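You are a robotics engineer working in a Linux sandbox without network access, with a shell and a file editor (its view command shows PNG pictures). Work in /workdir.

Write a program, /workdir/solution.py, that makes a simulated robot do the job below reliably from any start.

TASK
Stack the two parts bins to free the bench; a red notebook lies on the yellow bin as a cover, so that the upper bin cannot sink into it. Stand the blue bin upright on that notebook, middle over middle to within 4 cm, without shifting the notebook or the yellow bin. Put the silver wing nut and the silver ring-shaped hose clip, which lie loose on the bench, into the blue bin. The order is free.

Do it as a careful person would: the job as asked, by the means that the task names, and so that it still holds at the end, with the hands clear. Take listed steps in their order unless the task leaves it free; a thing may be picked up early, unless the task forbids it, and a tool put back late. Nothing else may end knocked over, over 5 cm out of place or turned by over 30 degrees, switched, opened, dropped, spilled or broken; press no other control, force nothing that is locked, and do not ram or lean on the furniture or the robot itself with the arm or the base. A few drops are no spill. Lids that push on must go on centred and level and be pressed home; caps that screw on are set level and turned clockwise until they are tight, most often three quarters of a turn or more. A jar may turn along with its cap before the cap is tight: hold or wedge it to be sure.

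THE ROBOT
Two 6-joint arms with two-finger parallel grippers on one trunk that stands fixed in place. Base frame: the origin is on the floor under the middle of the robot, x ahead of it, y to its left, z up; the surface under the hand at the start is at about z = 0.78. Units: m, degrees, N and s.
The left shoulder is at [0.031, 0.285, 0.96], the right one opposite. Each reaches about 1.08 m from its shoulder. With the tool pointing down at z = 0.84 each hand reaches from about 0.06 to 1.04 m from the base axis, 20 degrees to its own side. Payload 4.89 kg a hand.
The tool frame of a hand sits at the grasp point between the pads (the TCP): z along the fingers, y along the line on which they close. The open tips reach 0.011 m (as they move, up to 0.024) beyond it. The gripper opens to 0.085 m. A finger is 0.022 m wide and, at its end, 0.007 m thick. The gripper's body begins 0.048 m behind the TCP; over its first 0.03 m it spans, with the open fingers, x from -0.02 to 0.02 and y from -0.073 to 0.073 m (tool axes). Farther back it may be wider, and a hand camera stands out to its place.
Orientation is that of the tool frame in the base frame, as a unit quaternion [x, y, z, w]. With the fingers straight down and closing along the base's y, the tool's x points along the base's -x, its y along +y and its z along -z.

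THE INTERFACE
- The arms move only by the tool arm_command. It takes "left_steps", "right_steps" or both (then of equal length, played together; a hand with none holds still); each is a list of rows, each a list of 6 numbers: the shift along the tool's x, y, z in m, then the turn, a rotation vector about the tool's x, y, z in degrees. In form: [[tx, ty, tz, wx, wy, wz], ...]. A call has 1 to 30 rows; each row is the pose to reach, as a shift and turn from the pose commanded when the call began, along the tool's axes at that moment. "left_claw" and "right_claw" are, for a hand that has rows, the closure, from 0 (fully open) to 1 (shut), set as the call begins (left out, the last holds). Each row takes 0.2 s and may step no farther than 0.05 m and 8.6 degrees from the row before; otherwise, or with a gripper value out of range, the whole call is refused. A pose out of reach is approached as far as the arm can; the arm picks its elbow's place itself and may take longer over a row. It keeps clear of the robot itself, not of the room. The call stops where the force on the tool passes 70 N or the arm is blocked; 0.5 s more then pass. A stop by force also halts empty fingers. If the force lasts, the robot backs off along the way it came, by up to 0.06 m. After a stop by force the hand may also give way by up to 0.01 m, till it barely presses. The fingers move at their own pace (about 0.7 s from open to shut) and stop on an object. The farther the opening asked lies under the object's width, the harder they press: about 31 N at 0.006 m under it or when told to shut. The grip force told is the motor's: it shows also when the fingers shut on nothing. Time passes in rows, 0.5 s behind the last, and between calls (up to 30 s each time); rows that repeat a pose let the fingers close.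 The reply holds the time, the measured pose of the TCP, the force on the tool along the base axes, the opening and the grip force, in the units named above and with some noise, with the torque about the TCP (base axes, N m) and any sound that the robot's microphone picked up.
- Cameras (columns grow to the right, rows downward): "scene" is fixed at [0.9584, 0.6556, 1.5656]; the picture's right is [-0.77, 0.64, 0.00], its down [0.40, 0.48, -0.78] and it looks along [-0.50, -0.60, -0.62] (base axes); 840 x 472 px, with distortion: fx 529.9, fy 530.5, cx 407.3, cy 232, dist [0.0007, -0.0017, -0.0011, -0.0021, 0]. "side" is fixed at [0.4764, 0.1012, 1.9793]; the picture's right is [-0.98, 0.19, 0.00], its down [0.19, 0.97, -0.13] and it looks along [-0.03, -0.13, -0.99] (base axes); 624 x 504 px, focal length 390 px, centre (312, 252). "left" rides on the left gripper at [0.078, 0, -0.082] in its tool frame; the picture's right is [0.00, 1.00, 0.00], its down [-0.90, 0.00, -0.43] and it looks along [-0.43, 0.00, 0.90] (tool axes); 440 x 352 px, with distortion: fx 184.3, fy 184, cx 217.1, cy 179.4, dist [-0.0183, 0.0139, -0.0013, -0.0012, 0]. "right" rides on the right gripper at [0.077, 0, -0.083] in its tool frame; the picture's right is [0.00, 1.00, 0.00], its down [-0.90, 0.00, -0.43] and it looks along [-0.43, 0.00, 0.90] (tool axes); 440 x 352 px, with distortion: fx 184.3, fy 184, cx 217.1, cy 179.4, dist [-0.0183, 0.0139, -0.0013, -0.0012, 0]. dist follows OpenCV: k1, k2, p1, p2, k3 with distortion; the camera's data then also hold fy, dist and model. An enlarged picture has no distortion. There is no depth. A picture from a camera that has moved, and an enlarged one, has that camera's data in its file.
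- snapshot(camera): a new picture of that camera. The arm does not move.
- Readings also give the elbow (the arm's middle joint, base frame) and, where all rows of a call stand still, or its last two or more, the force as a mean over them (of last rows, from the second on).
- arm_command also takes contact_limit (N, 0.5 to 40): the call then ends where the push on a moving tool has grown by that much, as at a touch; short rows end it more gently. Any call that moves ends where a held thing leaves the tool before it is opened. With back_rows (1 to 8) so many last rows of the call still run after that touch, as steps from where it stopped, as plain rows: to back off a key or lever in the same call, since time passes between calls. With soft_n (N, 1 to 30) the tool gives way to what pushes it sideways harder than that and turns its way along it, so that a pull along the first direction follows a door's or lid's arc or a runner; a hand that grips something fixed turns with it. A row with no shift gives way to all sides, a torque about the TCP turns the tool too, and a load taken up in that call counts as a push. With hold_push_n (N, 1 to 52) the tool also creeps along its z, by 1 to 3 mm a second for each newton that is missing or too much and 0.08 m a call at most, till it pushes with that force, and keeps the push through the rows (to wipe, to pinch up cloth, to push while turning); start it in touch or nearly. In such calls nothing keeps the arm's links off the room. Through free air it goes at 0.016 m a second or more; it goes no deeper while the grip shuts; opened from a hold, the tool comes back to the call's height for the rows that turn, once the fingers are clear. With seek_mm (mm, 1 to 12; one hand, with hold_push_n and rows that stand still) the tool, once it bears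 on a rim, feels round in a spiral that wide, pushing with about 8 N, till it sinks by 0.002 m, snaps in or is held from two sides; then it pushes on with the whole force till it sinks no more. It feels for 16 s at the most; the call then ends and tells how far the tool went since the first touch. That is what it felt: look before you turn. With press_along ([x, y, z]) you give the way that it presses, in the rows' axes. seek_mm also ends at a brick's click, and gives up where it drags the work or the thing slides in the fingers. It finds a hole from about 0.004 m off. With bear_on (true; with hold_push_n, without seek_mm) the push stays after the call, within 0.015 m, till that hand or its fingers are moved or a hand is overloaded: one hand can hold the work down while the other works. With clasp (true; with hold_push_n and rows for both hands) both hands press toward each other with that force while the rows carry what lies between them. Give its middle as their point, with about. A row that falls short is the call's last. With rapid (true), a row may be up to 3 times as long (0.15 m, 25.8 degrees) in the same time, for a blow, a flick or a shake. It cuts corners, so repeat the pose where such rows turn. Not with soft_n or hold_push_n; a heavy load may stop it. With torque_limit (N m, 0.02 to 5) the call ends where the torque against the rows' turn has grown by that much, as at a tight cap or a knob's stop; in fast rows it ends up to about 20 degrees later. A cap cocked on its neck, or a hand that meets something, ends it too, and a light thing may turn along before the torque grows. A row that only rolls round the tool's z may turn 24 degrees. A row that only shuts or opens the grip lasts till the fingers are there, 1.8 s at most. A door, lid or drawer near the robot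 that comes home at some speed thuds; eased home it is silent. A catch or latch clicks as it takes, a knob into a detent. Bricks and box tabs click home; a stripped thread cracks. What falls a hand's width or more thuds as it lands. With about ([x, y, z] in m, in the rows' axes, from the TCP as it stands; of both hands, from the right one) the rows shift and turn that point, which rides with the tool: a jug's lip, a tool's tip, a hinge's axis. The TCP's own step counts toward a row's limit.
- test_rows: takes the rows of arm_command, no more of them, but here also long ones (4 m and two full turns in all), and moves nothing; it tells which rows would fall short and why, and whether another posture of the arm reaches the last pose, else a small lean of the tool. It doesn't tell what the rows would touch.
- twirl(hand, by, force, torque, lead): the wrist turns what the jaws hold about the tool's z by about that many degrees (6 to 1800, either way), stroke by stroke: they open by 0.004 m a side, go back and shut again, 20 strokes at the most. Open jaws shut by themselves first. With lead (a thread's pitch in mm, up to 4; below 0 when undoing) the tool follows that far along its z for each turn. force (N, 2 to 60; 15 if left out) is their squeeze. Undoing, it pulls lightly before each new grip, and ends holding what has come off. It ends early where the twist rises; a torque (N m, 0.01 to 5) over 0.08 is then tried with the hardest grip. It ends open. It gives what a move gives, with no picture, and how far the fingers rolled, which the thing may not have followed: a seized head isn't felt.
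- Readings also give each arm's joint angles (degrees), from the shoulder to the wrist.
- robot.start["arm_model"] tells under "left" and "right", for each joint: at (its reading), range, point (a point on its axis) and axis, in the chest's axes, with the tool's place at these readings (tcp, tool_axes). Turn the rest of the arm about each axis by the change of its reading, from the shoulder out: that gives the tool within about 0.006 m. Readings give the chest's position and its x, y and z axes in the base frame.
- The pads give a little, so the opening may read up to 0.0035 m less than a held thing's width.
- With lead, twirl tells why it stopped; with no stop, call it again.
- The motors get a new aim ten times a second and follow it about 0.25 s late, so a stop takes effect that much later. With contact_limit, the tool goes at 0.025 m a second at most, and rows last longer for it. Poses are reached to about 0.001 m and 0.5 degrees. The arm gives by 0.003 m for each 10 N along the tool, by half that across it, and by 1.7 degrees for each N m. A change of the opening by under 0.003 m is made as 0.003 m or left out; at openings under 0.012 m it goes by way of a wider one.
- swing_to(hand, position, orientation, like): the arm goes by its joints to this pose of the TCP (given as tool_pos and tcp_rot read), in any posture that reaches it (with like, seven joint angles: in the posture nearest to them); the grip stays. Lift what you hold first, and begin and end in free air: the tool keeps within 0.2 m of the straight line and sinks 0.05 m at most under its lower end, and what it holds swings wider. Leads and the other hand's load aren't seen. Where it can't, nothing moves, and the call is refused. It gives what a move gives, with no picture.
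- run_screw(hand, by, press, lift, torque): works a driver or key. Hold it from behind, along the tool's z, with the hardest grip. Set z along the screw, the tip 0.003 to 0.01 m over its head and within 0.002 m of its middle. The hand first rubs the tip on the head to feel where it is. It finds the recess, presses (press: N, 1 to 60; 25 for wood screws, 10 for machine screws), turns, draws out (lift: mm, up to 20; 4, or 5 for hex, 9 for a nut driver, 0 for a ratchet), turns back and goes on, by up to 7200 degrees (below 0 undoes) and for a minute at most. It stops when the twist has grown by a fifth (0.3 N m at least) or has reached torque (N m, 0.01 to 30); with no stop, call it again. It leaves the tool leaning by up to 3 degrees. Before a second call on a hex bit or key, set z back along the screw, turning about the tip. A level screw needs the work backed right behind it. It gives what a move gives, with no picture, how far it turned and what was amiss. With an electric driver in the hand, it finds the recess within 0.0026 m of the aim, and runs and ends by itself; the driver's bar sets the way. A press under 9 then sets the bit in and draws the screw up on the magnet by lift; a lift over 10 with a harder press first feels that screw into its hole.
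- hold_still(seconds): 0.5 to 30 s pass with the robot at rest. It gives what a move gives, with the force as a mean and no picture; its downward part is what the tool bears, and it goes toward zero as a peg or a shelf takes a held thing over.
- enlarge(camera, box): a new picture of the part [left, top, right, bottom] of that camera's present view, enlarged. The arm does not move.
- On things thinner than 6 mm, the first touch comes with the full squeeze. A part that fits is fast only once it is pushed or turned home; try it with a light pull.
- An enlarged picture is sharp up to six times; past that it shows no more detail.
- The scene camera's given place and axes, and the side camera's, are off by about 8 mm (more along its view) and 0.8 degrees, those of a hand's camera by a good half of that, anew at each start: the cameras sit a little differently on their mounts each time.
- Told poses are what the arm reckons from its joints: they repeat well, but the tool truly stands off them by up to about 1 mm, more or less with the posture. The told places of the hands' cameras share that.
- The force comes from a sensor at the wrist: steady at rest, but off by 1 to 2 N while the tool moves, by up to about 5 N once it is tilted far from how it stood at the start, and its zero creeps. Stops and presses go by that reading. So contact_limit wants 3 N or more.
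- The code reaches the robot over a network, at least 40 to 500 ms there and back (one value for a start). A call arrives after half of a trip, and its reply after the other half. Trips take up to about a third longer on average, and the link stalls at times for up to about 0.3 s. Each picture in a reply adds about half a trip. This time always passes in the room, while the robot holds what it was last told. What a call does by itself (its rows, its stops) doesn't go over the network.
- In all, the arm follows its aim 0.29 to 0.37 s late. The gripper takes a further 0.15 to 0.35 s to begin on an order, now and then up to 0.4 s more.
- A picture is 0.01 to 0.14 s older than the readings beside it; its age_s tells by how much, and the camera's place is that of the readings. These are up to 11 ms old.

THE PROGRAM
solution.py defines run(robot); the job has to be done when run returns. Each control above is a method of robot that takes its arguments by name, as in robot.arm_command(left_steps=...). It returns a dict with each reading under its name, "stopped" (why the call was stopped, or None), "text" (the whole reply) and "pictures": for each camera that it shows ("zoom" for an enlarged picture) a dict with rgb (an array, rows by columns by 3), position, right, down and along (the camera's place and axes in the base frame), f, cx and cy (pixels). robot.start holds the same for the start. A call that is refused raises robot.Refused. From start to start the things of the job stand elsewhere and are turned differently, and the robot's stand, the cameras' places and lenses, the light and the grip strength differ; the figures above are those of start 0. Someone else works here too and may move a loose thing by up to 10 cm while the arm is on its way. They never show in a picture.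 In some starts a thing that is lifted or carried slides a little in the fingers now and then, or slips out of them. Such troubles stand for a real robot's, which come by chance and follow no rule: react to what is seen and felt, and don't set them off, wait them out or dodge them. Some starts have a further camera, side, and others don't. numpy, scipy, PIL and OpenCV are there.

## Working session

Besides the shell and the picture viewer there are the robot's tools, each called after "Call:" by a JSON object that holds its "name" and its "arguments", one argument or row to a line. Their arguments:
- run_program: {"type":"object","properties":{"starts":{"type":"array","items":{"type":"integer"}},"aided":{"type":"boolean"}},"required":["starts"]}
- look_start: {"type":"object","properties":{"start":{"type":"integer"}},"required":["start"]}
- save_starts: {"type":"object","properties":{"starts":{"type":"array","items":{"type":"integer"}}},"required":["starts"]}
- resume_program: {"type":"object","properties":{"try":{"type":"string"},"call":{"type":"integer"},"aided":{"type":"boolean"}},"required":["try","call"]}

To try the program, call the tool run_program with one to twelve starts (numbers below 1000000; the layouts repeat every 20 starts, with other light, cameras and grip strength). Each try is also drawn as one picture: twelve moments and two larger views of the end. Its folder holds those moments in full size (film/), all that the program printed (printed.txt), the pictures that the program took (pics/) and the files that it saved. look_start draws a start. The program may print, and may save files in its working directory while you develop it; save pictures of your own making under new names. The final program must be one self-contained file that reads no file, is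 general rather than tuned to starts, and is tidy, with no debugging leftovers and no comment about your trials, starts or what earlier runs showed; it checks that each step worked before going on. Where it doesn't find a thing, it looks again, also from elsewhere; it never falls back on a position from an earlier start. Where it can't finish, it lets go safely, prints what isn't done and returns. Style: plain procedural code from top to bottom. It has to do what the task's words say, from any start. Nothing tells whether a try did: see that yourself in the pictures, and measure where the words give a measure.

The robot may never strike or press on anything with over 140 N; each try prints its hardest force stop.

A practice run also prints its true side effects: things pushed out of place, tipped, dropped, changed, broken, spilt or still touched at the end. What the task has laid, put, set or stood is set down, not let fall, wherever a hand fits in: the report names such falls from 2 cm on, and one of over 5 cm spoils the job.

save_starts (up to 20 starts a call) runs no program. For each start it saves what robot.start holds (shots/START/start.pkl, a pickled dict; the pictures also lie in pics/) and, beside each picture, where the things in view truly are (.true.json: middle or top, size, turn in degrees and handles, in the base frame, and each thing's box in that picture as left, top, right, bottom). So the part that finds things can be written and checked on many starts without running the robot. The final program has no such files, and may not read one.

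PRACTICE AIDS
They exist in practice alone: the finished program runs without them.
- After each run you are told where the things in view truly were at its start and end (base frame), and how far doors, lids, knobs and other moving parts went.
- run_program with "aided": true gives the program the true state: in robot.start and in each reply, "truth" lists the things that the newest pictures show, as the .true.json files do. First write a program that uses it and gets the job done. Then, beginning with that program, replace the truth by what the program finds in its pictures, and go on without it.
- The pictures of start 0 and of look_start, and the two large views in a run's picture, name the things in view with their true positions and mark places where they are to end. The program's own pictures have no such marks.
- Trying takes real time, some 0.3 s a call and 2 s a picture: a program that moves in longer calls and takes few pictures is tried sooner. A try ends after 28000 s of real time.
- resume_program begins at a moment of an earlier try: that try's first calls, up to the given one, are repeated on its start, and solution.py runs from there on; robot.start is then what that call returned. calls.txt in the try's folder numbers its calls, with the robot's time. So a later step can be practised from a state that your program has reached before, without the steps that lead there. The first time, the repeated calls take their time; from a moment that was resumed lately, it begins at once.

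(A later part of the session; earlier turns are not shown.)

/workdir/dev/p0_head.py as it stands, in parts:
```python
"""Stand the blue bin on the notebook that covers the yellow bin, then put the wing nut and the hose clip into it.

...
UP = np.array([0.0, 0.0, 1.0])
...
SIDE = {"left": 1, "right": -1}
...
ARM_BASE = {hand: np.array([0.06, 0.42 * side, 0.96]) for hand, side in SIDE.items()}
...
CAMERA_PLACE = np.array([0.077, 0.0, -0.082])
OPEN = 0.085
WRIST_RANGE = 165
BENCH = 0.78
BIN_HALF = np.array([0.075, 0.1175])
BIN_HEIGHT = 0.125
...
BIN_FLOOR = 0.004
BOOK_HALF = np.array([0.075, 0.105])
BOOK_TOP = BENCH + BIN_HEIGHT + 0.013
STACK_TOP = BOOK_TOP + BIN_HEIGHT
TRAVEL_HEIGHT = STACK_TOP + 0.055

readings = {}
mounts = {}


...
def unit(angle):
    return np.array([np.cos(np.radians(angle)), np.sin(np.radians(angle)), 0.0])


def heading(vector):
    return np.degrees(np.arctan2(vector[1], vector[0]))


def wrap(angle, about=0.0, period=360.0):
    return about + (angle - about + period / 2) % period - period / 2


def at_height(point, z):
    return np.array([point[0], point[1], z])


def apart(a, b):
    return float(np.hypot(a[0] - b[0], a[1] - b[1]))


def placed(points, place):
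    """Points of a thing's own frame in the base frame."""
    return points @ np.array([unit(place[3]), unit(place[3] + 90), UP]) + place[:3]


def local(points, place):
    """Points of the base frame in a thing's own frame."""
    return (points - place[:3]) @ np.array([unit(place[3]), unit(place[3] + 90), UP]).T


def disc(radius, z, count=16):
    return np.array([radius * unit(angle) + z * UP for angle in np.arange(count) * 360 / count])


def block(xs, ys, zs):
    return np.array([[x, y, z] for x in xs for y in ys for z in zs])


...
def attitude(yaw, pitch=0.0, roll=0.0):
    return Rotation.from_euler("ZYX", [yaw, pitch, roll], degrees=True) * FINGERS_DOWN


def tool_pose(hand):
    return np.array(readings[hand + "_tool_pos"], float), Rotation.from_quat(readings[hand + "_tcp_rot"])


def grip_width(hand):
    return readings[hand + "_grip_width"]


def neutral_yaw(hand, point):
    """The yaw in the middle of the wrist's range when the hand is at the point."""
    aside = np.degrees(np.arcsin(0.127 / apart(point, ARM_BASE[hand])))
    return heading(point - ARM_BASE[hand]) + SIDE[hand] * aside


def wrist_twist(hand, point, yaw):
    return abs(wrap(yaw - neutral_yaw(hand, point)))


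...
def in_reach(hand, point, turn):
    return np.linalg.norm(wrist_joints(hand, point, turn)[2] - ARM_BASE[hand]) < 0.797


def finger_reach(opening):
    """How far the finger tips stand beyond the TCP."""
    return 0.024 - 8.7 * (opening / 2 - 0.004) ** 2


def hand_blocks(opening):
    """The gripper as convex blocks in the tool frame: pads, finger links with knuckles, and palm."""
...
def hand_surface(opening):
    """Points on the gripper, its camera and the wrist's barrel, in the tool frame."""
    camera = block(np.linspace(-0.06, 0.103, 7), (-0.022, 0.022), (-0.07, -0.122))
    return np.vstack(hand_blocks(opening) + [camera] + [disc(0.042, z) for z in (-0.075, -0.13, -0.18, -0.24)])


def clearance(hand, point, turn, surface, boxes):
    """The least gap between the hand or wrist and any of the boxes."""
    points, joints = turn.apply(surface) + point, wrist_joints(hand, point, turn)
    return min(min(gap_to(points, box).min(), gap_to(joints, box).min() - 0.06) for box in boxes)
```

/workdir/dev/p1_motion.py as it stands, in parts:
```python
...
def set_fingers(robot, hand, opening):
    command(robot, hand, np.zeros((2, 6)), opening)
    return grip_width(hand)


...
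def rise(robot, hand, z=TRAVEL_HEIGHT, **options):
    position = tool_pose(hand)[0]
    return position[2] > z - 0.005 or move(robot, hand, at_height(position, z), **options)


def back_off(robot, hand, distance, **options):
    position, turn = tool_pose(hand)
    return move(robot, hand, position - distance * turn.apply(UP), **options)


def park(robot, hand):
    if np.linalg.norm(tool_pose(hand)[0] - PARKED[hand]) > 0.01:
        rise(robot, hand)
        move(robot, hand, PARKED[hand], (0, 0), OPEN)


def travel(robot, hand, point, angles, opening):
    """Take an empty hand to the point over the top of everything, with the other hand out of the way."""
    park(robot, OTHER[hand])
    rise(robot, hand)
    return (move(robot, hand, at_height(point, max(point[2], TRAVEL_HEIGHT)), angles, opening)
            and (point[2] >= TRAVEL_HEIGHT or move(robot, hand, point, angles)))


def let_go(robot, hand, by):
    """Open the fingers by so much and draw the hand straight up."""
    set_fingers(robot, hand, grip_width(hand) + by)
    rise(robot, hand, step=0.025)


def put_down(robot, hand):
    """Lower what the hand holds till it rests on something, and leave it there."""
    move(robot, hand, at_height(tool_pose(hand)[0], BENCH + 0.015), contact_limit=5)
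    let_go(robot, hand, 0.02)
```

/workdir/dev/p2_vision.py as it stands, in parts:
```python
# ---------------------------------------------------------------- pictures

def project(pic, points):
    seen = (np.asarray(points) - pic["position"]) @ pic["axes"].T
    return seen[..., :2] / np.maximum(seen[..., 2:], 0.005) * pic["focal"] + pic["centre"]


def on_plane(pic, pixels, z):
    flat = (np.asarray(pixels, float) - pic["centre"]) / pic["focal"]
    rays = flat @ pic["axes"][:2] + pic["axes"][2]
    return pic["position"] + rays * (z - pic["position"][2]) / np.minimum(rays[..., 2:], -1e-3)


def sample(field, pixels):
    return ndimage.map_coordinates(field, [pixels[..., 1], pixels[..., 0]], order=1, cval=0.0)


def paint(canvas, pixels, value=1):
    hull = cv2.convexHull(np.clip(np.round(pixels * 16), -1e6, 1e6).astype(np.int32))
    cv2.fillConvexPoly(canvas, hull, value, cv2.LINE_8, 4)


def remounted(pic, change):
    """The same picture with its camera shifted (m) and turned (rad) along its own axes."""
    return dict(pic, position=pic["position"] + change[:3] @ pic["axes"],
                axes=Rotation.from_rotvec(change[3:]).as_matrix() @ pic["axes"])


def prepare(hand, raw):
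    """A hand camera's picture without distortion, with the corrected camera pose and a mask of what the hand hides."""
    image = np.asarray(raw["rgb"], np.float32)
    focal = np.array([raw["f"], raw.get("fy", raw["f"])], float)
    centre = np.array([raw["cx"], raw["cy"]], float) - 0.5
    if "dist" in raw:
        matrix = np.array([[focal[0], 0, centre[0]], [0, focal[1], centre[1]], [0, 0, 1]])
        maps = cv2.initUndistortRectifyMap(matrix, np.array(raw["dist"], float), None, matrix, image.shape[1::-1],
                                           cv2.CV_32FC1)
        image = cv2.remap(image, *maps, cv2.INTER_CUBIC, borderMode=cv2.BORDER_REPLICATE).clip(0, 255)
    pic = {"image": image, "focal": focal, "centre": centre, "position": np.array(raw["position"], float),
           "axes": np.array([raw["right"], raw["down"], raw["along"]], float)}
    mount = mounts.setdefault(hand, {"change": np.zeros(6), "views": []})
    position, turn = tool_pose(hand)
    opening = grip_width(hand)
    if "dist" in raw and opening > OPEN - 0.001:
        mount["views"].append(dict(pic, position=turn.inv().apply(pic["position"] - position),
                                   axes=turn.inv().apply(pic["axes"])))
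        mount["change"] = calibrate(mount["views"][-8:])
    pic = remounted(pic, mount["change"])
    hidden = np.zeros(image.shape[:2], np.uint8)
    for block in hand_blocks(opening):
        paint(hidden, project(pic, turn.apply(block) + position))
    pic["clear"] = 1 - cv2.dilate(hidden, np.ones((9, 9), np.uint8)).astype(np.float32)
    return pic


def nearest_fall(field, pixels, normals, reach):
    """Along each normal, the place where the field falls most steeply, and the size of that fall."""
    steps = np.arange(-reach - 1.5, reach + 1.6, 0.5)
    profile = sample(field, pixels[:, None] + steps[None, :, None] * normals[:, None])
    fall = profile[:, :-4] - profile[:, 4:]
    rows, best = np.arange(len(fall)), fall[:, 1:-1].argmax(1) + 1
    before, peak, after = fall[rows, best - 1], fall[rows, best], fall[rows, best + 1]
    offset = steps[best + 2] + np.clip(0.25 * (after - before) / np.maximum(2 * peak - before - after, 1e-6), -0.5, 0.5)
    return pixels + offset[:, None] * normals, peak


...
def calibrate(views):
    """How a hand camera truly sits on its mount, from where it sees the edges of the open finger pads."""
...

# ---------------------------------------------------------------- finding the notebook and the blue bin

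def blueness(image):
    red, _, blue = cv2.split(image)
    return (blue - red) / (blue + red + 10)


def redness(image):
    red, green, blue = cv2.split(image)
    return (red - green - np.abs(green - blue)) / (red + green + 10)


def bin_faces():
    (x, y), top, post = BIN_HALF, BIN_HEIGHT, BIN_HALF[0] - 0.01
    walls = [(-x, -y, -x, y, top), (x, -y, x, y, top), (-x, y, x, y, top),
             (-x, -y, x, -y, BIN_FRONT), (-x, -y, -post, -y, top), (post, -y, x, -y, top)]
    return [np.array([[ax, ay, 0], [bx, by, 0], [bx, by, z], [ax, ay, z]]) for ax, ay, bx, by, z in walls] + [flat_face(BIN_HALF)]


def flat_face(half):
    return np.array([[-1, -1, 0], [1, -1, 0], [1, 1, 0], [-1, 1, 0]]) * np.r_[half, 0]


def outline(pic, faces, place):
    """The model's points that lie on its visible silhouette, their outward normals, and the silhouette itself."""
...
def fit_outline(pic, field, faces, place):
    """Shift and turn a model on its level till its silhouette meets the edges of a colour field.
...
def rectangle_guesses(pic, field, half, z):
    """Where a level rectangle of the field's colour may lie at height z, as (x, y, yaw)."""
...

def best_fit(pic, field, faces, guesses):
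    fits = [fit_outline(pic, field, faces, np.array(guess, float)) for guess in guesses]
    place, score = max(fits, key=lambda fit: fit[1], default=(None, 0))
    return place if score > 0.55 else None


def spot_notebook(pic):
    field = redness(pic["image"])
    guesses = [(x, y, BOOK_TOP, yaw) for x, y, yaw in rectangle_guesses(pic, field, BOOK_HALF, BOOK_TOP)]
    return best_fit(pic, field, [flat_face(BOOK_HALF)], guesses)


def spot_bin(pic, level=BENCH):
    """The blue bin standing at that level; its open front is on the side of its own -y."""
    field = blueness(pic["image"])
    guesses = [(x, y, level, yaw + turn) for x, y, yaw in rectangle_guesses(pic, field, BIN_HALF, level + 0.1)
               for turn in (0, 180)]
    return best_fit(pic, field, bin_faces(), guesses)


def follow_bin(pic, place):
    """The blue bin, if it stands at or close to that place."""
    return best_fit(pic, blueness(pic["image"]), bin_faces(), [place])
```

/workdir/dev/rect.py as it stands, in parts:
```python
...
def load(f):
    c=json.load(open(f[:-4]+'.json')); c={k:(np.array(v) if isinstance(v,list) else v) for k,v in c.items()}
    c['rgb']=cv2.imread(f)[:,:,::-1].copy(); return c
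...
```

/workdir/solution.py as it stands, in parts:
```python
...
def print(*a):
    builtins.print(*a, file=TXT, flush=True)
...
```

```bash
cd /workdir/dev && python3 - <<'E'
s=open('p2_vision.py').read()
a=s.index('def best_fit(');
s=s[:a]+'''def best_fit(pic, field, faces, guesses):
    """The place that fits best, starting from each guess; between equal fits the earlier guess wins."""
    best, least = None, 0.55
    for guess in guesses:
        place, score = fit_outline(pic, field, faces, np.array(guess, float))
        if score > least:
            best, least = place, score + 0.03
    return best


def spot_notebook(pic):
    field = redness(pic["image"])
    guesses = [(x, y, BOOK_TOP, yaw) for x, y, yaw in rectangle_guesses(pic, field, BOOK_HALF, BOOK_TOP)]
    return best_fit(pic, field, [flat_face(BOOK_HALF)], guesses)


def spot_bin(pic, level=BENCH, hints=()):
    """The blue bin standing at that level; its open front is on the side of its own -y."""
    field = blueness(pic["image"])
    guesses = [(x, y, level, yaw + turn) for x, y, yaw in rectangle_guesses(pic, field, BIN_HALF, level + 0.1)
               for turn in (0, 180)]
    return best_fit(pic, field, bin_faces(), [*hints, *guesses])


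def follow_bin(pic, place, slides=(0,)):
    """The blue bin, if it stands close to that place or has slid from it by about so much along its length."""
    guesses = [np.r_[placed([0, slide, 0], place), place[3]] for slide in slides]
    return best_fit(pic, blueness(pic["image"]), bin_faces(), guesses)


'''
a=s.index('def prepare('); b=s.index('def nearest_fall')
s=s[:a]+'''def hide(pic, blocks):
    """Mark what these convex blocks cover in the picture as not seen."""
    hidden = np.zeros(pic["clear"].shape, np.uint8)
    for points in blocks:
        paint(hidden, project(pic, points))
    pic["clear"] *= 1 - cv2.dilate(hidden, np.ones((9, 9), np.uint8))
    return pic


def prepare(hand, raw):
    """A hand camera's picture without distortion, with the corrected camera pose and a mask of what the hand leaves clear."""
    image = np.asarray(raw["rgb"], np.float32)
    focal = np.array([raw["f"], raw.get("fy", raw["f"])], float)
    centre = np.array([raw["cx"], raw["cy"]], float) - 0.5
    if "dist" in raw:
        matrix = np.array([[focal[0], 0, centre[0]], [0, focal[1], centre[1]], [0, 0, 1]])
        maps = cv2.initUndistortRectifyMap(matrix, np.array(raw["dist"], float), None, matrix, image.shape[1::-1],
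                                           cv2.CV_32FC1)
        image = cv2.remap(image, *maps, cv2.INTER_CUBIC, borderMode=cv2.BORDER_REPLICATE).clip(0, 255)
    pic = {"image": image, "focal": focal, "centre": centre, "clear": np.ones(image.shape[:2], np.float32),
           "position": np.array(raw["position"], float), "axes": np.array([raw["right"], raw["down"], raw["along"]], float)}
    mount = mounts.setdefault(hand, {"change": np.zeros(6), "views": []})
    position, turn = tool_pose(hand)
    if "dist" in raw and grip_width(hand) > OPEN - 0.001:
        mount["views"].append(dict(pic, position=turn.inv().apply(pic["position"] - position),
                                   axes=turn.inv().apply(pic["axes"])))
        mount["change"] = calibrate(mount["views"][-8:])
    return hide(remounted(pic, mount["change"]), [turn.apply(points) + position for points in hand_blocks(grip_width(hand))])


'''+s[b:]
open('p2_vision.py','w').write(s)
E
cat > p3_parts.py <<'E'
# ---------------------------------------------------------------- finding the wing nut and the hose clip

def nut_pieces():
    """The wing nut as convex pieces with a shade each; its wings spread along x."""
    wing = np.vstack([disc(0.0032, 0, 12)[:, [0, 2, 1]] + [0.0155, 0, 0.0158], [[0.0058, 0, 0.0088], [0.006, 0, 0.003]]])
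    wing = np.vstack([wing + [0, 0.001, 0], wing - [0, 0.001, 0]])
    hub = [(np.vstack([disc(0.0063, 0), disc(0.0058, 0.0088)]), 60), (disc(0.0058, 0.0088), 160), (disc(0.0063, 0), 160)]
    return hub + [(disc(0.0036, 0.0091), 30), (disc(0.0036, -0.0003), 30), (wing, 110), (wing * [-1, 1, 1], 110)]


def band_pieces():
    """The hose clip's band as convex pieces with a shade each."""
    rims = np.stack([disc(0.0205, z, 32) for z in (0.001, 0.0105)], 1)
    return [(np.vstack([rims[k - 1], rims[k]]), 90) for k in range(32)]


def tipped(pieces, angle):
    """The pieces turned about x, lying on the level z = 0."""
    turn = Rotation.from_euler("x", angle, degrees=True)
    pieces = [(turn.apply(points - 0.005 * UP), shade) for points, shade in pieces]
    lowest = min(points[:, 2].min() for points, _ in pieces)
    return [(points - lowest * UP, shade) for points, shade in pieces]


# The ways a part can lie.  For a grip whose closing line is GRIP_ANGLES off the part's x, "costs" tell how poor it is
# and "openings" how wide the fingers come down; "width" is the least width that they close to.
GRIP_ANGLES = (0, 10, 30, 50, 60, 90)
UPRIGHT_NUT = {"name": "wing nut", "pieces": nut_pieces(), "yaws": range(0, 180, 20), "size": 0.024, "width": 0.012,
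               "costs": (4, 6, 10, 6, 2.5, 0), "openings": (0.058, 0.058, 0.056, 0.048, 0.04, 0.034)}
FALLEN_NUT = {"name": "wing nut", "pieces": tipped(nut_pieces(), 114), "yaws": range(0, 360, 20), "size": 0.024,
              "width": 0.012, "costs": (8, 9, 10, 6, 3, 0), "openings": (0.058, 0.058, 0.058, 0.055, 0.05, 0.044)}
FLAT_CLIP = {"name": "hose clip", "pieces": band_pieces(), "yaws": (0,), "size": 0.028, "width": 0.04,
             "costs": (0, 0.2, 0.8, 3, 6, 3), "openings": (0.066, 0.066, 0.066, 0.072, 0.076, 0.074)}
LIES = (UPRIGHT_NUT, FALLEN_NUT, FLAT_CLIP)
LIKELY, SURE = 0.40, 0.48


def edge_field(image, faint):
    """Edges as vectors at twice their angle, so that both polarities count alike; those above `faint` are about 1 long."""
    light = cv2.GaussianBlur(np.log(image + 20), (0, 0), 0.7)
    dx, dy = (cv2.Sobel(light, -1, *order, scale=1 / 8) for order in ((1, 0), (0, 1)))
    xx, yy, xy = (part if part.ndim == 2 else part.mean(2) for part in (dx * dx, dy * dy, dx * dy))
    return cv2.GaussianBlur(cv2.merge([xx - yy, 2 * xy]) / (xx + yy + faint ** 2)[..., None], (0, 0), 0.7)


def close_up(pic, point, scale, half):
    """The edges that a camera in the picture's place would see if aimed at the point, at `scale` pixels to the metre."""
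    distance = np.linalg.norm(point - pic["position"])
    along = (point - pic["position"]) / distance
    right = np.cross(pic["axes"][1], along)
    right /= np.linalg.norm(right)
    size = int(half * scale)
    view = {"position": pic["position"], "axes": np.array([right, np.cross(along, right), along]),
            "focal": scale * distance, "centre": np.array([size, size]), "scale": scale}
    flat = np.dstack(np.meshgrid(*[np.arange(-size, size + 1) / view["focal"]] * 2))
    pixels = np.float32(project(pic, pic["position"] + flat @ view["axes"][:2] + along))
    blur = 0.4 * np.sqrt(max((pic["focal"][0] / view["focal"]) ** 2 - 1, 0.01))
    image = cv2.remap(cv2.GaussianBlur(pic["image"], (0, 0), blur), pixels, None, cv2.INTER_CUBIC,
                      borderMode=cv2.BORDER_REPLICATE).clip(0, 255)
    view["edges"] = edge_field(image, 0.03) * cv2.remap(pic["clear"], pixels, None, cv2.INTER_LINEAR)[..., None]
    view["energy"] = (view["edges"] ** 2).sum(2)
    return view


def draw(view, pieces, place, size):
    """The model as the view would show it, in a square of that half size round the view's middle."""
    canvas = np.full((6 * size + 3, 6 * size + 3), 255, np.uint8)
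    points = placed(np.vstack([points for points, _ in pieces]), place)
    ends = np.cumsum([len(points) for points, _ in pieces])[:-1]
    pixels = np.split((project(view, points) - view["centre"] + size) * 3 + 1, ends)
    depths = [part.mean() for part in np.split(points @ view["axes"][2], ends)]
    for k in np.argsort(depths)[::-1]:
        paint(canvas, pixels[k], pieces[k][1])
    return np.float32(cv2.resize(canvas, (2 * size + 1,) * 2, interpolation=cv2.INTER_AREA))


def match(view, lie, point, yaw):
    """Where in the view a part with that yaw fits best, scored by the correlation of its edges with the view's."""
    size = int(lie["size"] * view["scale"])
    drawn = draw(view, lie["pieces"], np.r_[point, yaw], size)
    edges = edge_field(drawn, 0.04)
    margin = (2 * int(0.003 * view["scale"]) + 1,) * 2
    near = cv2.dilate(np.float32(drawn < 250), cv2.getStructuringElement(cv2.MORPH_ELLIPSE, margin))
    own = (edges ** 2).sum()
    energy = cv2.matchTemplate(view["energy"], near, cv2.TM_CCORR).clip(0)
    scores = cv2.matchTemplate(view["edges"], edges, cv2.TM_CCORR) / np.sqrt(own * (energy + 0.1 * own))
    _, score, _, corner = cv2.minMaxLoc(scores)
    return {"lie": lie, "place": np.r_[on_plane(view, np.add(corner, size), point[2]), yaw], "score": score}


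def best_of(parts):
    return max(parts, key=lambda part: part["score"], default=None)


def screw_yaw(view, centre):
    """The direction of the hose clip's screw: its housing is the spot outside the band that has the most edges."""
    housing = block(np.linspace(-0.007, 0.007, 8), (-0.0225, -0.024, -0.0255), (0.011,))
    return max(range(0, 360, 5),
               key=lambda yaw: sample(view["energy"], project(view, placed(housing, np.r_[centre, yaw]))).sum())


def fit_parts(pic, point, reach, lies):
    """The parts of these lies that may be within reach of the point: a rough search, then a fine fit of what is promising."""
    parts = []
    for lie in lies:
        view = close_up(pic, point, 1000, lie["size"] + reach)
        part = best_of(match(view, lie, point, yaw) for yaw in lie["yaws"])
        if part["score"] < 0.4:
            continue
        centre = part["place"][:3]
        view = close_up(pic, centre, 2200, lie["size"] + 0.003)
        if lie is FLAT_CLIP:
            part = match(view, lie, centre, 0)
            part["place"][3] = screw_yaw(view, part["place"][:3])
        else:
            for step in (8, 4, 2):
                part = best_of(match(view, lie, centre, part["place"][3] + turn) for turn in (-step, 0, step))
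        parts.append(part)
    return parts


def busy_spots(pic, level):
    """The points of that level where the picture has edges of many directions close together."""
    edges = edge_field(pic["image"], 0.05) * pic["clear"][..., None]
    middle = on_plane(pic, np.array(pic["clear"].shape[::-1]) / 2, level)
    scale = pic["focal"][0] / np.linalg.norm(middle - pic["position"])
    busy = (cv2.GaussianBlur(np.linalg.norm(edges, axis=2), (0, 0), 0.005 * scale)
            - np.linalg.norm(cv2.GaussianBlur(edges, (0, 0), 0.005 * scale), axis=2))
    peaks = zip(*np.nonzero((busy == ndimage.maximum_filter(busy, 2 * int(0.012 * scale) + 1)) & (busy > 0.06)))
    return [at_height(on_plane(pic, peak[::-1], level + 0.008), level)
            for peak in sorted(peaks, key=lambda peak: -busy[peak])[:16]]


def distinct(parts):
    """The parts from the best down, without those that lie on a better one."""
    kept = []
    for part in sorted(parts, key=lambda part: -part["score"]):
        if all(apart(part["place"], other["place"]) > 0.025 for other in kept):
            kept.append(part)
    return kept


E
cat > p4_job.py <<'E'
# ---------------------------------------------------------------- looking

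def snapshot(robot, hand):
    readings.update(robot.snapshot(camera=hand))
    return prepare(hand, readings["pictures"][hand])


def zoom(robot, hand, point, half):
    """An enlarged picture that reaches about so far to either side of the point."""
    camera = remounted(mounts[hand]["views"][-1], mounts[hand]["change"])
    position, turn = tool_pose(hand)
    point = turn.inv().apply(point - position)
    size = np.array(camera["clear"].shape[::-1])
    span = size * np.clip(half * camera["focal"][0] / np.linalg.norm(point - camera["position"]) / size[0], 1 / 12, 0.45)
    middle = np.clip(project(camera, point), span, size - span)
    readings.update(robot.enlarge(camera=hand, box=[int(edge) for edge in np.r_[middle - span, middle + span]]))
    return prepare(hand, readings["pictures"]["zoom"])


def look(robot, hand, target, height, yaw=0):
    """A picture of the target with the hand at that height, leaning as far as the arm's reach asks for."""
    for pitch in range(0, -50, -5):
        turn = attitude(yaw, pitch)
        sight, mount = turn.apply([-0.16, 0, 1]), turn.apply(CAMERA_PLACE)
        point = target - mount + sight * (height + mount[2] - target[2]) / sight[2]
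        if in_reach(hand, point, turn):
            break
    travel(robot, hand, point, (yaw, pitch), OPEN)
    return snapshot(robot, hand)


def survey(robot, spot):
    """Look over the bench from one viewpoint after another till `spot` finds its thing."""
    for hand, x, y, height, yaw in (("right", 0.62, -0.25, 1.28, 0), ("right", 0.62, -0.45, 1.22, 25),
                                    ("left", 0.62, 0.1, 1.25, -25), ("right", 0.6, -0.15, 1.2, -25),
                                    ("left", 0.62, 0.4, 1.28, 0)):
        place = spot(look(robot, hand, np.array([x, y, BENCH + 0.1]), height, yaw))
        if place is not None:
            return place
    return None


def find_notebook(robot):
    rough = survey(robot, spot_notebook)
    if rough is None:
        return None
    for hand in SIDE:
        place = spot_notebook(look(robot, hand, rough[:3], 1.16))
        if place is not None:
            return place
    return rough


def find_bin_on_notebook(robot, book, expected):
    for hand in SIDE:
        place = spot_bin(look(robot, hand, at_height(book, STACK_TOP), 1.2), BOOK_TOP, [expected])
        if place is not None:
            return place
    return None


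# ---------------------------------------------------------------- stacking the bins

def yellow_box(book):
    return at_place(book, BENCH), BIN_HALF + 0.006, BOOK_TOP + 0.004


def at_place(place, z):
    return np.array([place[0], place[1], z, place[3]])


def plan_bin_grip(place, book):
    """The hand that takes the bin by a side wall, its grip point and yaw in the bin's frame, and the bin's goal."""
    plans = []
    surface = hand_surface(WALL_OPENING)
    for hand in SIDE:
        for wall in (1, -1):
            grip = np.array([wall * (BIN_HALF[0] - 0.0015), -0.015, BIN_HEIGHT - 0.033])
            for yaw in (90, -90):
                for turn in wrap(book[3] - place[3], 0, 180) + np.array([-180, 0, 180]):
                    goal = np.r_[book[:3], place[3] + turn]
                    first, last = placed(grip, place), placed(grip, goal)
                    first_yaw = wrap(place[3] + yaw, neutral_yaw(hand, first))
                    ends = ((first, first_yaw), (last, first_yaw + turn))
                    if not all(abs(angle - neutral_yaw(hand, point)) < WRIST_RANGE
                               and in_reach(hand, at_height(point, TRAVEL_HEIGHT), attitude(angle)) for point, angle in ends):
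                        continue
                    gap = clearance(hand, first, attitude(first_yaw), surface, [yellow_box(book)])
                    facing = wall * unit(place[3]) @ [1, -0.5 * SIDE[hand], 0]
                    cost = abs(turn) / 60 + facing + abs(first_yaw) / 180 + apart(first, ARM_BASE[hand]) * 4
                    if gap > 0.005:
                        plans.append((cost + max(0, 0.03 - gap) * 100, hand, grip, yaw, goal))
    return min(plans, key=lambda plan: plan[0])[1:] if plans else None


def take_bin(robot, hand, place, grip, yaw):
    """Close the fingers on the bin's wall, after checking from above and from close by where it stands."""
    pic = look(robot, hand, at_height(place, place[2] + BIN_HEIGHT), max(1.17, place[2] + 0.3), place[3] + yaw)
    seen = spot_bin(pic, place[2], [place])
    if seen is None or apart(seen, place) > 0.03 or abs(wrap(seen[3] - place[3])) > 10:
        return False
    if not travel(robot, hand, placed(grip, seen) + 0.085 * UP, (seen[3] + yaw, 0), WALL_OPENING):
        return False
    place = follow_bin(snapshot(robot, hand), seen, sorted(np.arange(-0.09, 0.1, 0.015), key=abs))
    if place is None or apart(seen, place) > 0.015:
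        return False
    angles = (place[3] + yaw, 0)
    return (move(robot, hand, placed(grip, place) + 0.07 * UP, angles)
            and move(robot, hand, placed(grip, place), angles, contact_limit=5)
            and 0.0015 < set_fingers(robot, hand, 0) < 0.012)


def move_bin(robot, place, book):
    """Carry the blue bin from its place onto the notebook; gives where it should stand now."""
    plan = plan_bin_grip(place, book)
    if plan is None:
        return None
    hand, grip, yaw, goal = plan
    if not take_bin(robot, hand, place, grip, yaw):
        let_go(robot, hand, max(0, WALL_OPENING - grip_width(hand)))
        return place
    origin, turn = tool_pose(hand)
    middle = turn.inv().apply(at_height(place, origin[2]) - origin)
    end, angles = placed(grip, goal), (goal[3] + yaw, 0)
    height = end[2] + 0.05
    carried = (rise(robot, hand, height, step=0.025)
               and move(robot, hand, at_height(end, height), angles, step=0.03, pivot=middle))
    if not carried and grip_width(hand) > 0.0015:
        move(robot, hand, at_height(origin, height), (place[3] + yaw, 0), step=0.03, pivot=middle)
    if grip_width(hand) > 0.0015:
        put_down(robot, hand, 0.035)
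    rise(robot, hand)
    return goal if carried or apart(tool_pose(hand)[0], end) < 0.08 else place


def stack_bins(robot, book):
    """Stand the blue bin on the notebook; gives its place there once it has been seen to be right."""
    expected = None
    for _ in range(ATTEMPTS):
        place = None
        if expected is not None and expected[2] > BENCH:
            place = find_bin_on_notebook(robot, book, expected)
        if place is not None and apart(place, book) < 0.02:
            return place
        if place is None:
            place = survey(robot, spot_bin)
        if place is None:
            return None
        expected = move_bin(robot, place, book)
    return None


# ---------------------------------------------------------------- putting the parts in

def stack_boxes(book, stack):
    return [yellow_box(book), (stack, BIN_HALF + 0.003, STACK_TOP)]


def lies_of(name):
    return [lie for lie in LIES if lie["name"] == name]


def look_closer(robot, hand, name, point, reach):
    """The named part as an enlarged picture shows it within reach of the point, if it does."""
    part = best_of(fit_parts(zoom(robot, hand, point, reach + 0.045), point, reach, lies_of(name)))
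    return part if part and part["score"] > LIKELY else None


def scan_bench(robot, hand, middle, stack):
    """All that looks like a part on the bench round that point."""
    look(robot, hand, middle, 1.14)
    corners = placed(block((-0.068, 0.068), (-0.11, 0.11), (BENCH - BOOK_TOP, BIN_HEIGHT)), stack)
    parts = []
    for offset in block((-0.095, 0.095), (-0.125, 0.125), (0,)):
        pic = hide(zoom(robot, hand, middle + offset, 0.165), [corners])
        parts += [part for point in busy_spots(pic, BENCH) for part in fit_parts(pic, point, 0.026, LIES)]
    return distinct(parts)


def scan_bin(robot, hand, stack):
    """All that looks like a part on the floor of the blue bin."""
    floor = placed([0, 0, BIN_FLOOR], stack)
    look(robot, hand, floor, 1.14)
    parts = []
    for along in (-0.055, 0.055):
        pic = zoom(robot, hand, floor + along * unit(stack[3] + 90), 0.105)
        parts += [part for point in busy_spots(pic, floor[2]) for part in fit_parts(pic, point, 0.026, LIES)]
    return distinct(part for part in parts if np.all(np.abs(local(part["place"][:3], stack)[:2]) < BIN_HALF))


def find_part(robot, name, stack, known):
    """Search the bench all round the stack, and the bin; other parts that turn up on the way are noted in `known`."""
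    found = []
    for hand, offset in (("left", (0, 0.32)), ("left", None), ("right", (0, -0.32)), ("left", (-0.1, 0)),
                         ("left", (0, 0.68)), ("left", (0.22, 0.2)), ("right", (0.22, -0.1))):
        if offset is None:
            suspects = scan_bin(robot, hand, stack)
        else:
            suspects = scan_bench(robot, hand, at_height(stack[:2] + offset, BENCH), stack)
        for part in reversed(suspects):
            if part["score"] > SURE and offset is not None:
                known[part["lie"]["name"]] = part
        for suspect in [part for part in suspects if part["lie"]["name"] == name and part["score"] > 0.33][:3]:
            part = look_closer(robot, hand, name, suspect["place"][:3], 0.012)
            if part and part["score"] > SURE:
                return part
            found += [part] if part else []
    return best_of(found)


def grasp_point(part, angles):
    """Where the TCP goes for the closed pads to cover the part's middle, with their tips just clear of the bench."""
    along = attitude(*angles).apply(UP)
    tips = part["place"][:3] + at_height(0.01 * along, 0.0015 + 0.011 * np.hypot(along[0], along[1]))
    return tips - finger_reach(part["lie"]["width"]) * along


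def plan_grasp(hand, part, boxes):
    """The attitude and opening that give the best grip on the part while the hand stays clear of the boxes."""
    lie, place, plans = part["lie"], part["place"], []
    for angle in range(0, 360, 10):
        yaw = wrap(place[3] + angle + 90)
        if wrist_twist(hand, place[:3], yaw) > WRIST_RANGE - 15:
            continue
        poorness, opening = (np.interp(abs(wrap(angle, 0, 180)), GRIP_ANGLES, lie[key]) for key in ("costs", "openings"))
        surface = hand_surface(opening)
        for pitch in range(-35, 36, 5):
            turn, point = attitude(yaw, pitch), grasp_point(part, (yaw, pitch))
            along = turn.apply(UP)
            above = point - 0.13 * along
            gap = min(clearance(hand, end, turn, surface, boxes) for end in (point, above))
            if gap > 0.002 and in_reach(hand, at_height(above, TRAVEL_HEIGHT), turn):
                awkward = abs(pitch) / 15 + abs(yaw) / 120 + max(0, -along[0]) * 6
                tight = max(0, 0.02 - gap) * 200 + max(0, 0.007 - gap) * 3000
                plans.append((poorness + awkward + tight, (yaw, pitch), opening))
    return min(plans)[1:] if plans else None


def pick_part(robot, hand, part, boxes):
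    """Take the part from the bench, checking twice on the way down where it lies."""
    plan = plan_grasp(hand, part, boxes)
    if plan is None:
        return False
    angles, opening = plan
    along = attitude(*angles).apply(UP)
    if not travel(robot, hand, grasp_point(part, angles) - 0.13 * along, angles, opening):
        return False
    for back in (0.05, 0.025):
        seen = look_closer(robot, hand, part["lie"]["name"], part["place"][:3], 0.015)
        if seen is None or apart(seen["place"], part["place"]) > 0.012:
            break
        part = seen
        if not move(robot, hand, grasp_point(part, angles) - back * along, angles):
            break
    else:
        point = grasp_point(part, angles)
        move(robot, hand, point, angles, contact_limit=5)
        if np.linalg.norm(tool_pose(hand)[0] - point) < 0.004 and set_fingers(robot, hand, 0) > 0.006:
            return True
        set_fingers(robot, hand, opening)
    back_off(robot, hand, 0.08)
    return False


def carry_part(robot, hand, stack, spot):
    """Bring the held part over the spot in the bin; it stays low over the bench till it is beside the stack."""
    yaw = wrap(stack[3] + 90, neutral_yaw(hand, spot))
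    outward = unit(wrap(stack[3], 90 * SIDE[hand], 180))
    beside = spot + 0.2 * outward
    if not back_off(robot, hand, 0.06, step=0.03):
        return False
    position, turn = tool_pose(hand)
    aside = (position - spot) @ outward
    if aside > BIN_HALF[0] + 0.01:
        upright = (heading(turn.apply([0, 1, 0])) - 90, 0)
        turned = (np.clip(yaw, neutral_yaw(hand, beside) - WRIST_RANGE, neutral_yaw(hand, beside) + WRIST_RANGE), 0)
        raised = (move(robot, hand, position + max(0, 0.2 - aside) * outward, upright, step=0.03)
                  and move(robot, hand, at_height(beside, position[2]), upright, step=0.03)
                  and move(robot, hand, at_height(beside, TRAVEL_HEIGHT - 0.01), turned))
    else:
        raised = back_off(robot, hand, 0.07) and rise(robot, hand)
    return raised and move(robot, hand, at_height(spot, TRAVEL_HEIGHT - 0.01), (yaw, 0), step=0.03)


def lower_part(robot, hand, stack, spot):
    """Lower the held part between the bin's walls till it meets the floor."""
    across, angles = unit(stack[3]), (stack[3] + 90, 0)
    seen = follow_bin(snapshot(robot, hand), stack)
    if seen is not None:
        spot = spot + np.clip((placed(local(spot, stack), seen) - spot) @ across, -0.01, 0.01) * across
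    for shift in (0, 0.004, -0.004):
        point = spot + shift * across
        if not move(robot, hand, at_height(point, STACK_TOP - 0.025), angles, step=0.03):
            return False
        move(robot, hand, point + 0.012 * UP, angles, contact_limit=4)
        if grip_width(hand) < 0.004:
            return False
        if tool_pose(hand)[0][2] < spot[2] + 0.048:
            return True
    return False


def put_in_bin(robot, name, book, stack, known):
    """Put the named part into the blue bin; tells whether it has been seen lying there."""
    spot = placed([0, SPOTS[name], BIN_FLOOR], stack)
    for _ in range(ATTEMPTS):
        part = known.get(name) or find_part(robot, name, stack, known)
        known.pop(name, None)
        if part is None or part["place"][2] > BENCH:
            return part is not None
        hand = "left" if part["place"][1] > stack[1] - 0.03 else "right"
        others = [(other["place"], np.full(2, 0.022), BENCH + 0.02) for other in known.values()]
        if not pick_part(robot, hand, part, stack_boxes(book, stack) + others):
            continue
        if carry_part(robot, hand, stack, spot) and lower_part(robot, hand, stack, spot):
            let_go(robot, hand, 0.009)
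            look(robot, hand, spot, 1.14)
            if look_closer(robot, hand, name, spot, 0.03):
                return True
        elif grip_width(hand) > 0.004:
            rise(robot, hand)
            move(robot, hand, at_height(stack[:2] + [0, 0.22 * SIDE[hand]], TRAVEL_HEIGHT))
            put_down(robot, hand, 0.02)
    return False


# ---------------------------------------------------------------- the job

def do_job(robot, undone):
    for hand in SIDE:
        prepare(hand, robot.start["pictures"][hand])
    book = find_notebook(robot)
    stack = None if book is None else stack_bins(robot, book)
    if stack is None:
        return
    del undone["blue bin"]
    known = {}
    for name in SPOTS:
        if put_in_bin(robot, name, book, stack, known):
            del undone[name]


def run(robot):
    readings.update(robot.start)
    mounts.clear()
    undone = {"blue bin": "standing on the middle of the notebook", **{name: "lying in the blue bin" for name in SPOTS}}
    try:
        do_job(robot, undone)
    except robot.Refused as refusal:
        print("The robot refused a call:", refusal)
        for hand in SIDE:
            if readings[hand + "_finger_force"] > 10 and grip_width(hand) > 0.0015:
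                put_down(robot, hand, 0.02)
    for hand in SIDE:
        park(robot, hand)
    for thing, state in undone.items():
        print(f"Not done: the {thing} has not been seen {state}.")
    if not undone:
        print("Done: the blue bin stands on the notebook, with the wing nut and the hose clip in it.")
E
python3 - <<'E'
s=open('/workdir/dev/p1_motion.py').read()
s=s.replace('''def put_down(robot, hand):
    """Lower what the hand holds till it rests on something, and leave it there."""''','''def put_down(robot, hand, by):
    """Lower what the hand holds till it rests on something, and leave it there."""''').replace("let_go(robot, hand, 0.02)","let_go(robot, hand, by)")
open('/workdir/dev/p1_motion.py','w').write(s)
s=open('/workdir/dev/p0_head.py').read()
s=s.replace('''TRAVEL_HEIGHT = STACK_TOP + 0.055
''','''TRAVEL_HEIGHT = STACK_TOP + 0.055
WALL_OPENING = 0.05
SPOTS = {"wing nut": 0.035, "hose clip": -0.015}
ATTEMPTS = 7
''')
open('/workdir/dev/p0_head.py','w').write(s)
E
cat > shim.py <<'E'


# ================================================================ development shim
import pickle, time, builtins, traceback
_TXT = open('log.txt', 'w'); _LOG = []; _TRUTH = {}; _DEPTH = [0]; _STACK = []
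np.set_printoptions(precision=4, suppress=True, linewidth=250)
def _say(*a): builtins.print('%6.1f' % readings.get('t', 0), ' ' * _DEPTH[0], *a, file=_TXT, flush=True)
def _fmt(v):
    if isinstance(v, dict) and 'lie' in v:
        k = [i for i, l in enumerate(LIES) if l is v['lie']][0]
        t = _TRUTH.get(v['lie']['name']); e = ''
        if t: e = ' err %.1f' % (1000 * apart(t['centre'] + (0.0035 * unit(t['yaw'] + 90) if v['lie']['name'] == 'hose clip' else 0), v['place']))
        return '<%s%d %.2f %s%s>' % (v['lie']['name'][:4], k, v['score'], np.round(v['place'], 3), e)
    if isinstance(v, dict): return '{}'
    if isinstance(v, (list, tuple)): return '(' + ' '.join(_fmt(x) for x in v[:6]) + ')'
    if isinstance(v, (float, np.floating)): return '%.4g' % v
    if isinstance(v, (np.ndarray, str, bool, np.bool_, int)) or v is None: return str(v)
    return '.'
def _trace(name, pre=False):
    f = globals()[name]
    def g(*a, **k):
        if pre: _say('>', name, *[_fmt(x) for x in a[1:4]])
        _DEPTH[0] += 1; _STACK.append(name)
        try: r = f(*a, **k)
        finally: _DEPTH[0] -= 1; _STACK.pop()
        _say(name, '=', _fmt(r) if name != 'look' else (tool_pose(a[1])[0], readings[a[1] + '_joint angles']))
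        return r
    globals()[name] = g
for _n in 'find_notebook survey find_bin_on_notebook take_bin move_bin find_part pick_part carry_part lower_part put_in_bin scan_bench scan_bin'.split(): _trace(_n, True)
for _n in 'spot_bin spot_notebook follow_bin plan_bin_grip plan_grasp look_closer set_fingers look'.split(): _trace(_n)
_fit_parts = fit_parts
def fit_parts(pic, point, reach, lies):
    r = _fit_parts(pic, point, reach, lies)
    if _STACK[-1:] == ['look_closer']: _say('fits', _fmt(r))
    return r
_best_fit = best_fit
def best_fit(pic, field, faces, guesses):
    r = _best_fit(pic, field, faces, guesses)
    if r is not None:
        t = _TRUTH.get('notebook' if len(faces) == 1 else 'bin of washers')
        _say('outline score %.2f' % fit_outline(pic, field, faces, r)[1], 'err' if t else '', np.round(1000 * (r[:2] - t['centre'][:2]), 1) if t else '')
    return r
_move = move
def move(robot, hand, point, *a, **k):
    r = _move(robot, hand, point, *a, **k)
    if not r: _say('MOVE SHORT', hand, np.round(point, 4), tool_pose(hand)[0], (readings['stopped'] or 'no stop')[:90], 'w', grip_width(hand), 'F', readings[hand + '_force'], readings[hand + '_torque'])
    return r
_prepare = prepare
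def prepare(hand, raw):
    for t in readings.get('truth', []):
        o = _TRUTH.get(t['name'])
        if t['name'] != 'washer' and o and (np.linalg.norm(np.subtract(o['centre'], t['centre'])) > 0.004 or abs(o['tilt'] - t['tilt']) > 3): _say('TRUTH', t['name'], t['centre'], t['yaw'], t['tilt'])
        _TRUTH[t['name']] = t
    _LOG.append(dict(tag='/'.join(_STACK), cam=raw, hand=hand, pos=readings[hand + '_tool_pos'], rot=readings[hand + '_tcp_rot'], w=grip_width(hand), truth=dict(_TRUTH), t=readings['t']))
    return _prepare(hand, raw)
_run = run
def run(robot):
    try: _run(robot)
    except Exception: _say(traceback.format_exc()); raise
    finally:
        _say('END', {h: np.round(m['change'] * 1000, 1) for h, m in mounts.items()}, 'cpu', time.process_time()); pickle.dump(_LOG, open('log.pkl', 'wb'))
E
cat > build.sh <<'E'
#!/bin/bash
cd /workdir/dev
cat p0_head.py p1_motion.py p2_vision.py p3_parts.py p4_job.py > final.py
if [ "$1" = final ]; then cp final.py ../solution.py; else cat final.py shim.py $1 > ../solution.py; fi
python3 -m py_compile ../solution.py && rm -rf ../__pycache__ && wc -l final.py
E
chmod +x build.sh; ./build.sh
cat > vis.py <<'E'
exec(open('/workdir/dev/final.py').read())
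def prep(l):
    h=l['hand']; readings[h+'_tool_pos']=l['pos']; readings[h+'_tcp_rot']=l['rot']; readings[h+'_grip_width']=l['w']
    return prepare(h,l['cam'])
def overlay(pic,faces,place,col=(0,255,0)):
    im=pic['image'].copy(); im[pic['clear']<0.5]=im[pic['clear']<0.5]*0.6+np.array([60,0,60])
    if place is not None:
        pts,n,_=outline(pic,faces,place)
        for u,v in project(pic,placed(pts,place)): im[int(round(v)),int(round(u))]=col
    return im
def truths(s):
    import json,glob
    T={}
    for f in glob.glob(f'/workdir/shots/{s}/pics/*.true.json'):
        d=json.load(open(f))
        for t in (d if isinstance(d,list) else d.get('things',d.get('truth',[]))): T[t['name']]=t
    return T
E
cat > t9.py <<'E'
from vis import *; import time
np.set_printoptions(precision=3,suppress=True,linewidth=200)
for s in range(20):
    T=truths(s)
    book=np.r_[T['notebook']['centre'][:2],BOOK_TOP,-90]; b=T['bin of washers']; place=np.r_[b['centre'][:2],BENCH,b['yaw']]
    hand,grip,yaw,goal=plan_bin_grip(place,book)
    out=f"{s} {hand} n{heading(np.sign(grip[0])*unit(place[3])):.0f} yaw{wrap(place[3]+yaw):.0f} turn{goal[3]-place[3]:.0f} gap{clearance(hand,placed(grip,place),attitude(place[3]+yaw),hand_surface(0.05),[yellow_box(book)]):.3f}"
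    parts=[]
    for nm,lie in (('wing nut',UPRIGHT_NUT),('hose clip',FLAT_CLIP)):
        t=T[nm]; parts.append(dict(lie=lie,place=np.r_[t['centre'][:2],BENCH,t['yaw']]))
    t0=time.time()
    for k,p in enumerate(parts):
        boxes=stack_boxes(book,goal)+([(parts[1]['place'],np.full(2,0.022),BENCH+0.02)] if k==0 else [])
        a,o=plan_grasp('left',p,boxes)
        out+=f" | yaw{a[0]:.0f} p{a[1]} o{o:.3f} gap{clearance('left',grasp_point(p,a),attitude(*a),hand_surface(o),boxes):.3f} lean{-attitude(*a).apply(UP)[:2]}"
    print(out,'%.1fs'%(time.time()-t0))
E
python3 t9.py
```

```text
955 final.py
0 right n-125 yaw-35 turn35 gap0.236 | yaw38 p0 o0.034 gap0.097 lean[-0. -0.] | yaw65 p0 o0.066 gap0.026 lean[-0. -0.] 1.0s
1 right n169 yaw79 turn-79 gap0.167 | yaw-95 p-25 o0.034 gap0.023 lean[0.037 0.421] | yaw31 p0 o0.066 gap0.105 lean[-0. -0.] 0.9s
2 right n-121 yaw-31 turn31 gap0.391 | yaw-75 p-30 o0.058 gap0.008 lean[-0.129  0.483] | yaw-127 p-10 o0.066 gap0.019 lean[0.105 0.139] 0.9s
3 right n138 yaw48 turn-48 gap0.235 | yaw-114 p-30 o0.040 gap0.009 lean[0.203 0.457] | yaw-33 p0 o0.066 gap0.209 lean[-0. -0.] 0.9s
4 right n-116 yaw-26 turn26 gap0.191 | yaw-43 p0 o0.034 gap0.053 lean[-0. -0.] | yaw-67 p0 o0.066 gap0.165 lean[-0. -0.] 0.9s
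5 right n-80 yaw10 turn-10 gap0.233 | yaw-33 p-5 o0.034 gap0.023 lean[-0.073  0.047] | yaw-10 p0 o0.066 gap0.123 lean[-0. -0.] 0.9s
6 right n-98 yaw-8 turn8 gap0.404 | yaw70 p5 o0.036 gap0.020 lean[0.03  0.082] | yaw-49 p0 o0.066 gap0.246 lean[-0. -0.] 0.9s
7 right n123 yaw33 turn-33 gap0.262 | yaw-92 p-35 o0.058 gap0.007 lean[0.02  0.573] | yaw-3 p0 o0.066 gap0.279 lean[-0. -0.] 1.0s
8 right n-122 yaw-32 turn32 gap0.410 | yaw-72 p0 o0.034 gap0.069 lean[-0. -0.] | yaw69 p0 o0.066 gap0.199 lean[-0. -0.] 1.0s
9 right n154 yaw64 turn-64 gap0.231 | yaw-82 p0 o0.034 gap0.056 lean[-0. -0.] | yaw-40 p0 o0.066 gap0.194 lean[-0. -0.] 1.0s
10 right n-110 yaw-20 turn20 gap0.422 | yaw66 p0 o0.034 gap0.021 lean[-0. -0.] | yaw54 p0 o0.066 gap0.057 lean[-0. -0.] 1.0s
11 right n-173 yaw-83 turn83 gap0.175 | yaw73 p0 o0.034 gap0.085 lean[-0. -0.] | yaw32 p0 o0.066 gap0.356 lean[-0. -0.] 1.0s
12 right n-76 yaw14 turn-14 gap0.134 | yaw32 p5 o0.036 gap0.008 lean[0.074 0.046] | yaw-43 p0 o0.066 gap0.051 lean[-0. -0.] 0.9s
13 right n115 yaw25 turn-25 gap0.195 | yaw82 p0 o0.034 gap0.036 lean[-0. -0.] | yaw1 p0 o0.066 gap0.251 lean[-0. -0.] 1.0s
14 right n-97 yaw-7 turn7 gap0.158 | yaw21 p0 o0.034 gap0.026 lean[-0. -0.] | yaw-65 p0 o0.066 gap0.155 lean[-0. -0.] 1.0s
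15 right n132 yaw42 turn-42 gap0.159 | yaw-146 p0 o0.034 gap0.018 lean[-0. -0.] | yaw59 p0 o0.066 gap0.276 lean[-0. -0.] 1.0s
16 right n-156 yaw-66 turn66 gap0.194 | yaw-110 p0 o0.034 gap0.040 lean[-0. -0.] | yaw-21 p0 o0.066 gap0.250 lean[-0. -0.] 0.9s
17 right n-112 yaw-22 turn22 gap0.296 | yaw59 p0 o0.034 gap0.059 lean[-0. -0.] | yaw-83 p0 o0.066 gap0.131 lean[-0. -0.] 0.9s
18 right n-113 yaw-23 turn23 gap0.176 | yaw83 p0 o0.034 gap0.023 lean[-0. -0.] | yaw16 p0 o0.066 gap0.146 lean[-0. -0.] 0.9s
19 right n130 yaw40 turn-40 gap0.173 | yaw-44 p0 o0.034 gap0.067 lean[-0. -0.] | yaw-52 p-5 o0.066 gap0.020 lean[-0.054  0.069] 0.8s
```

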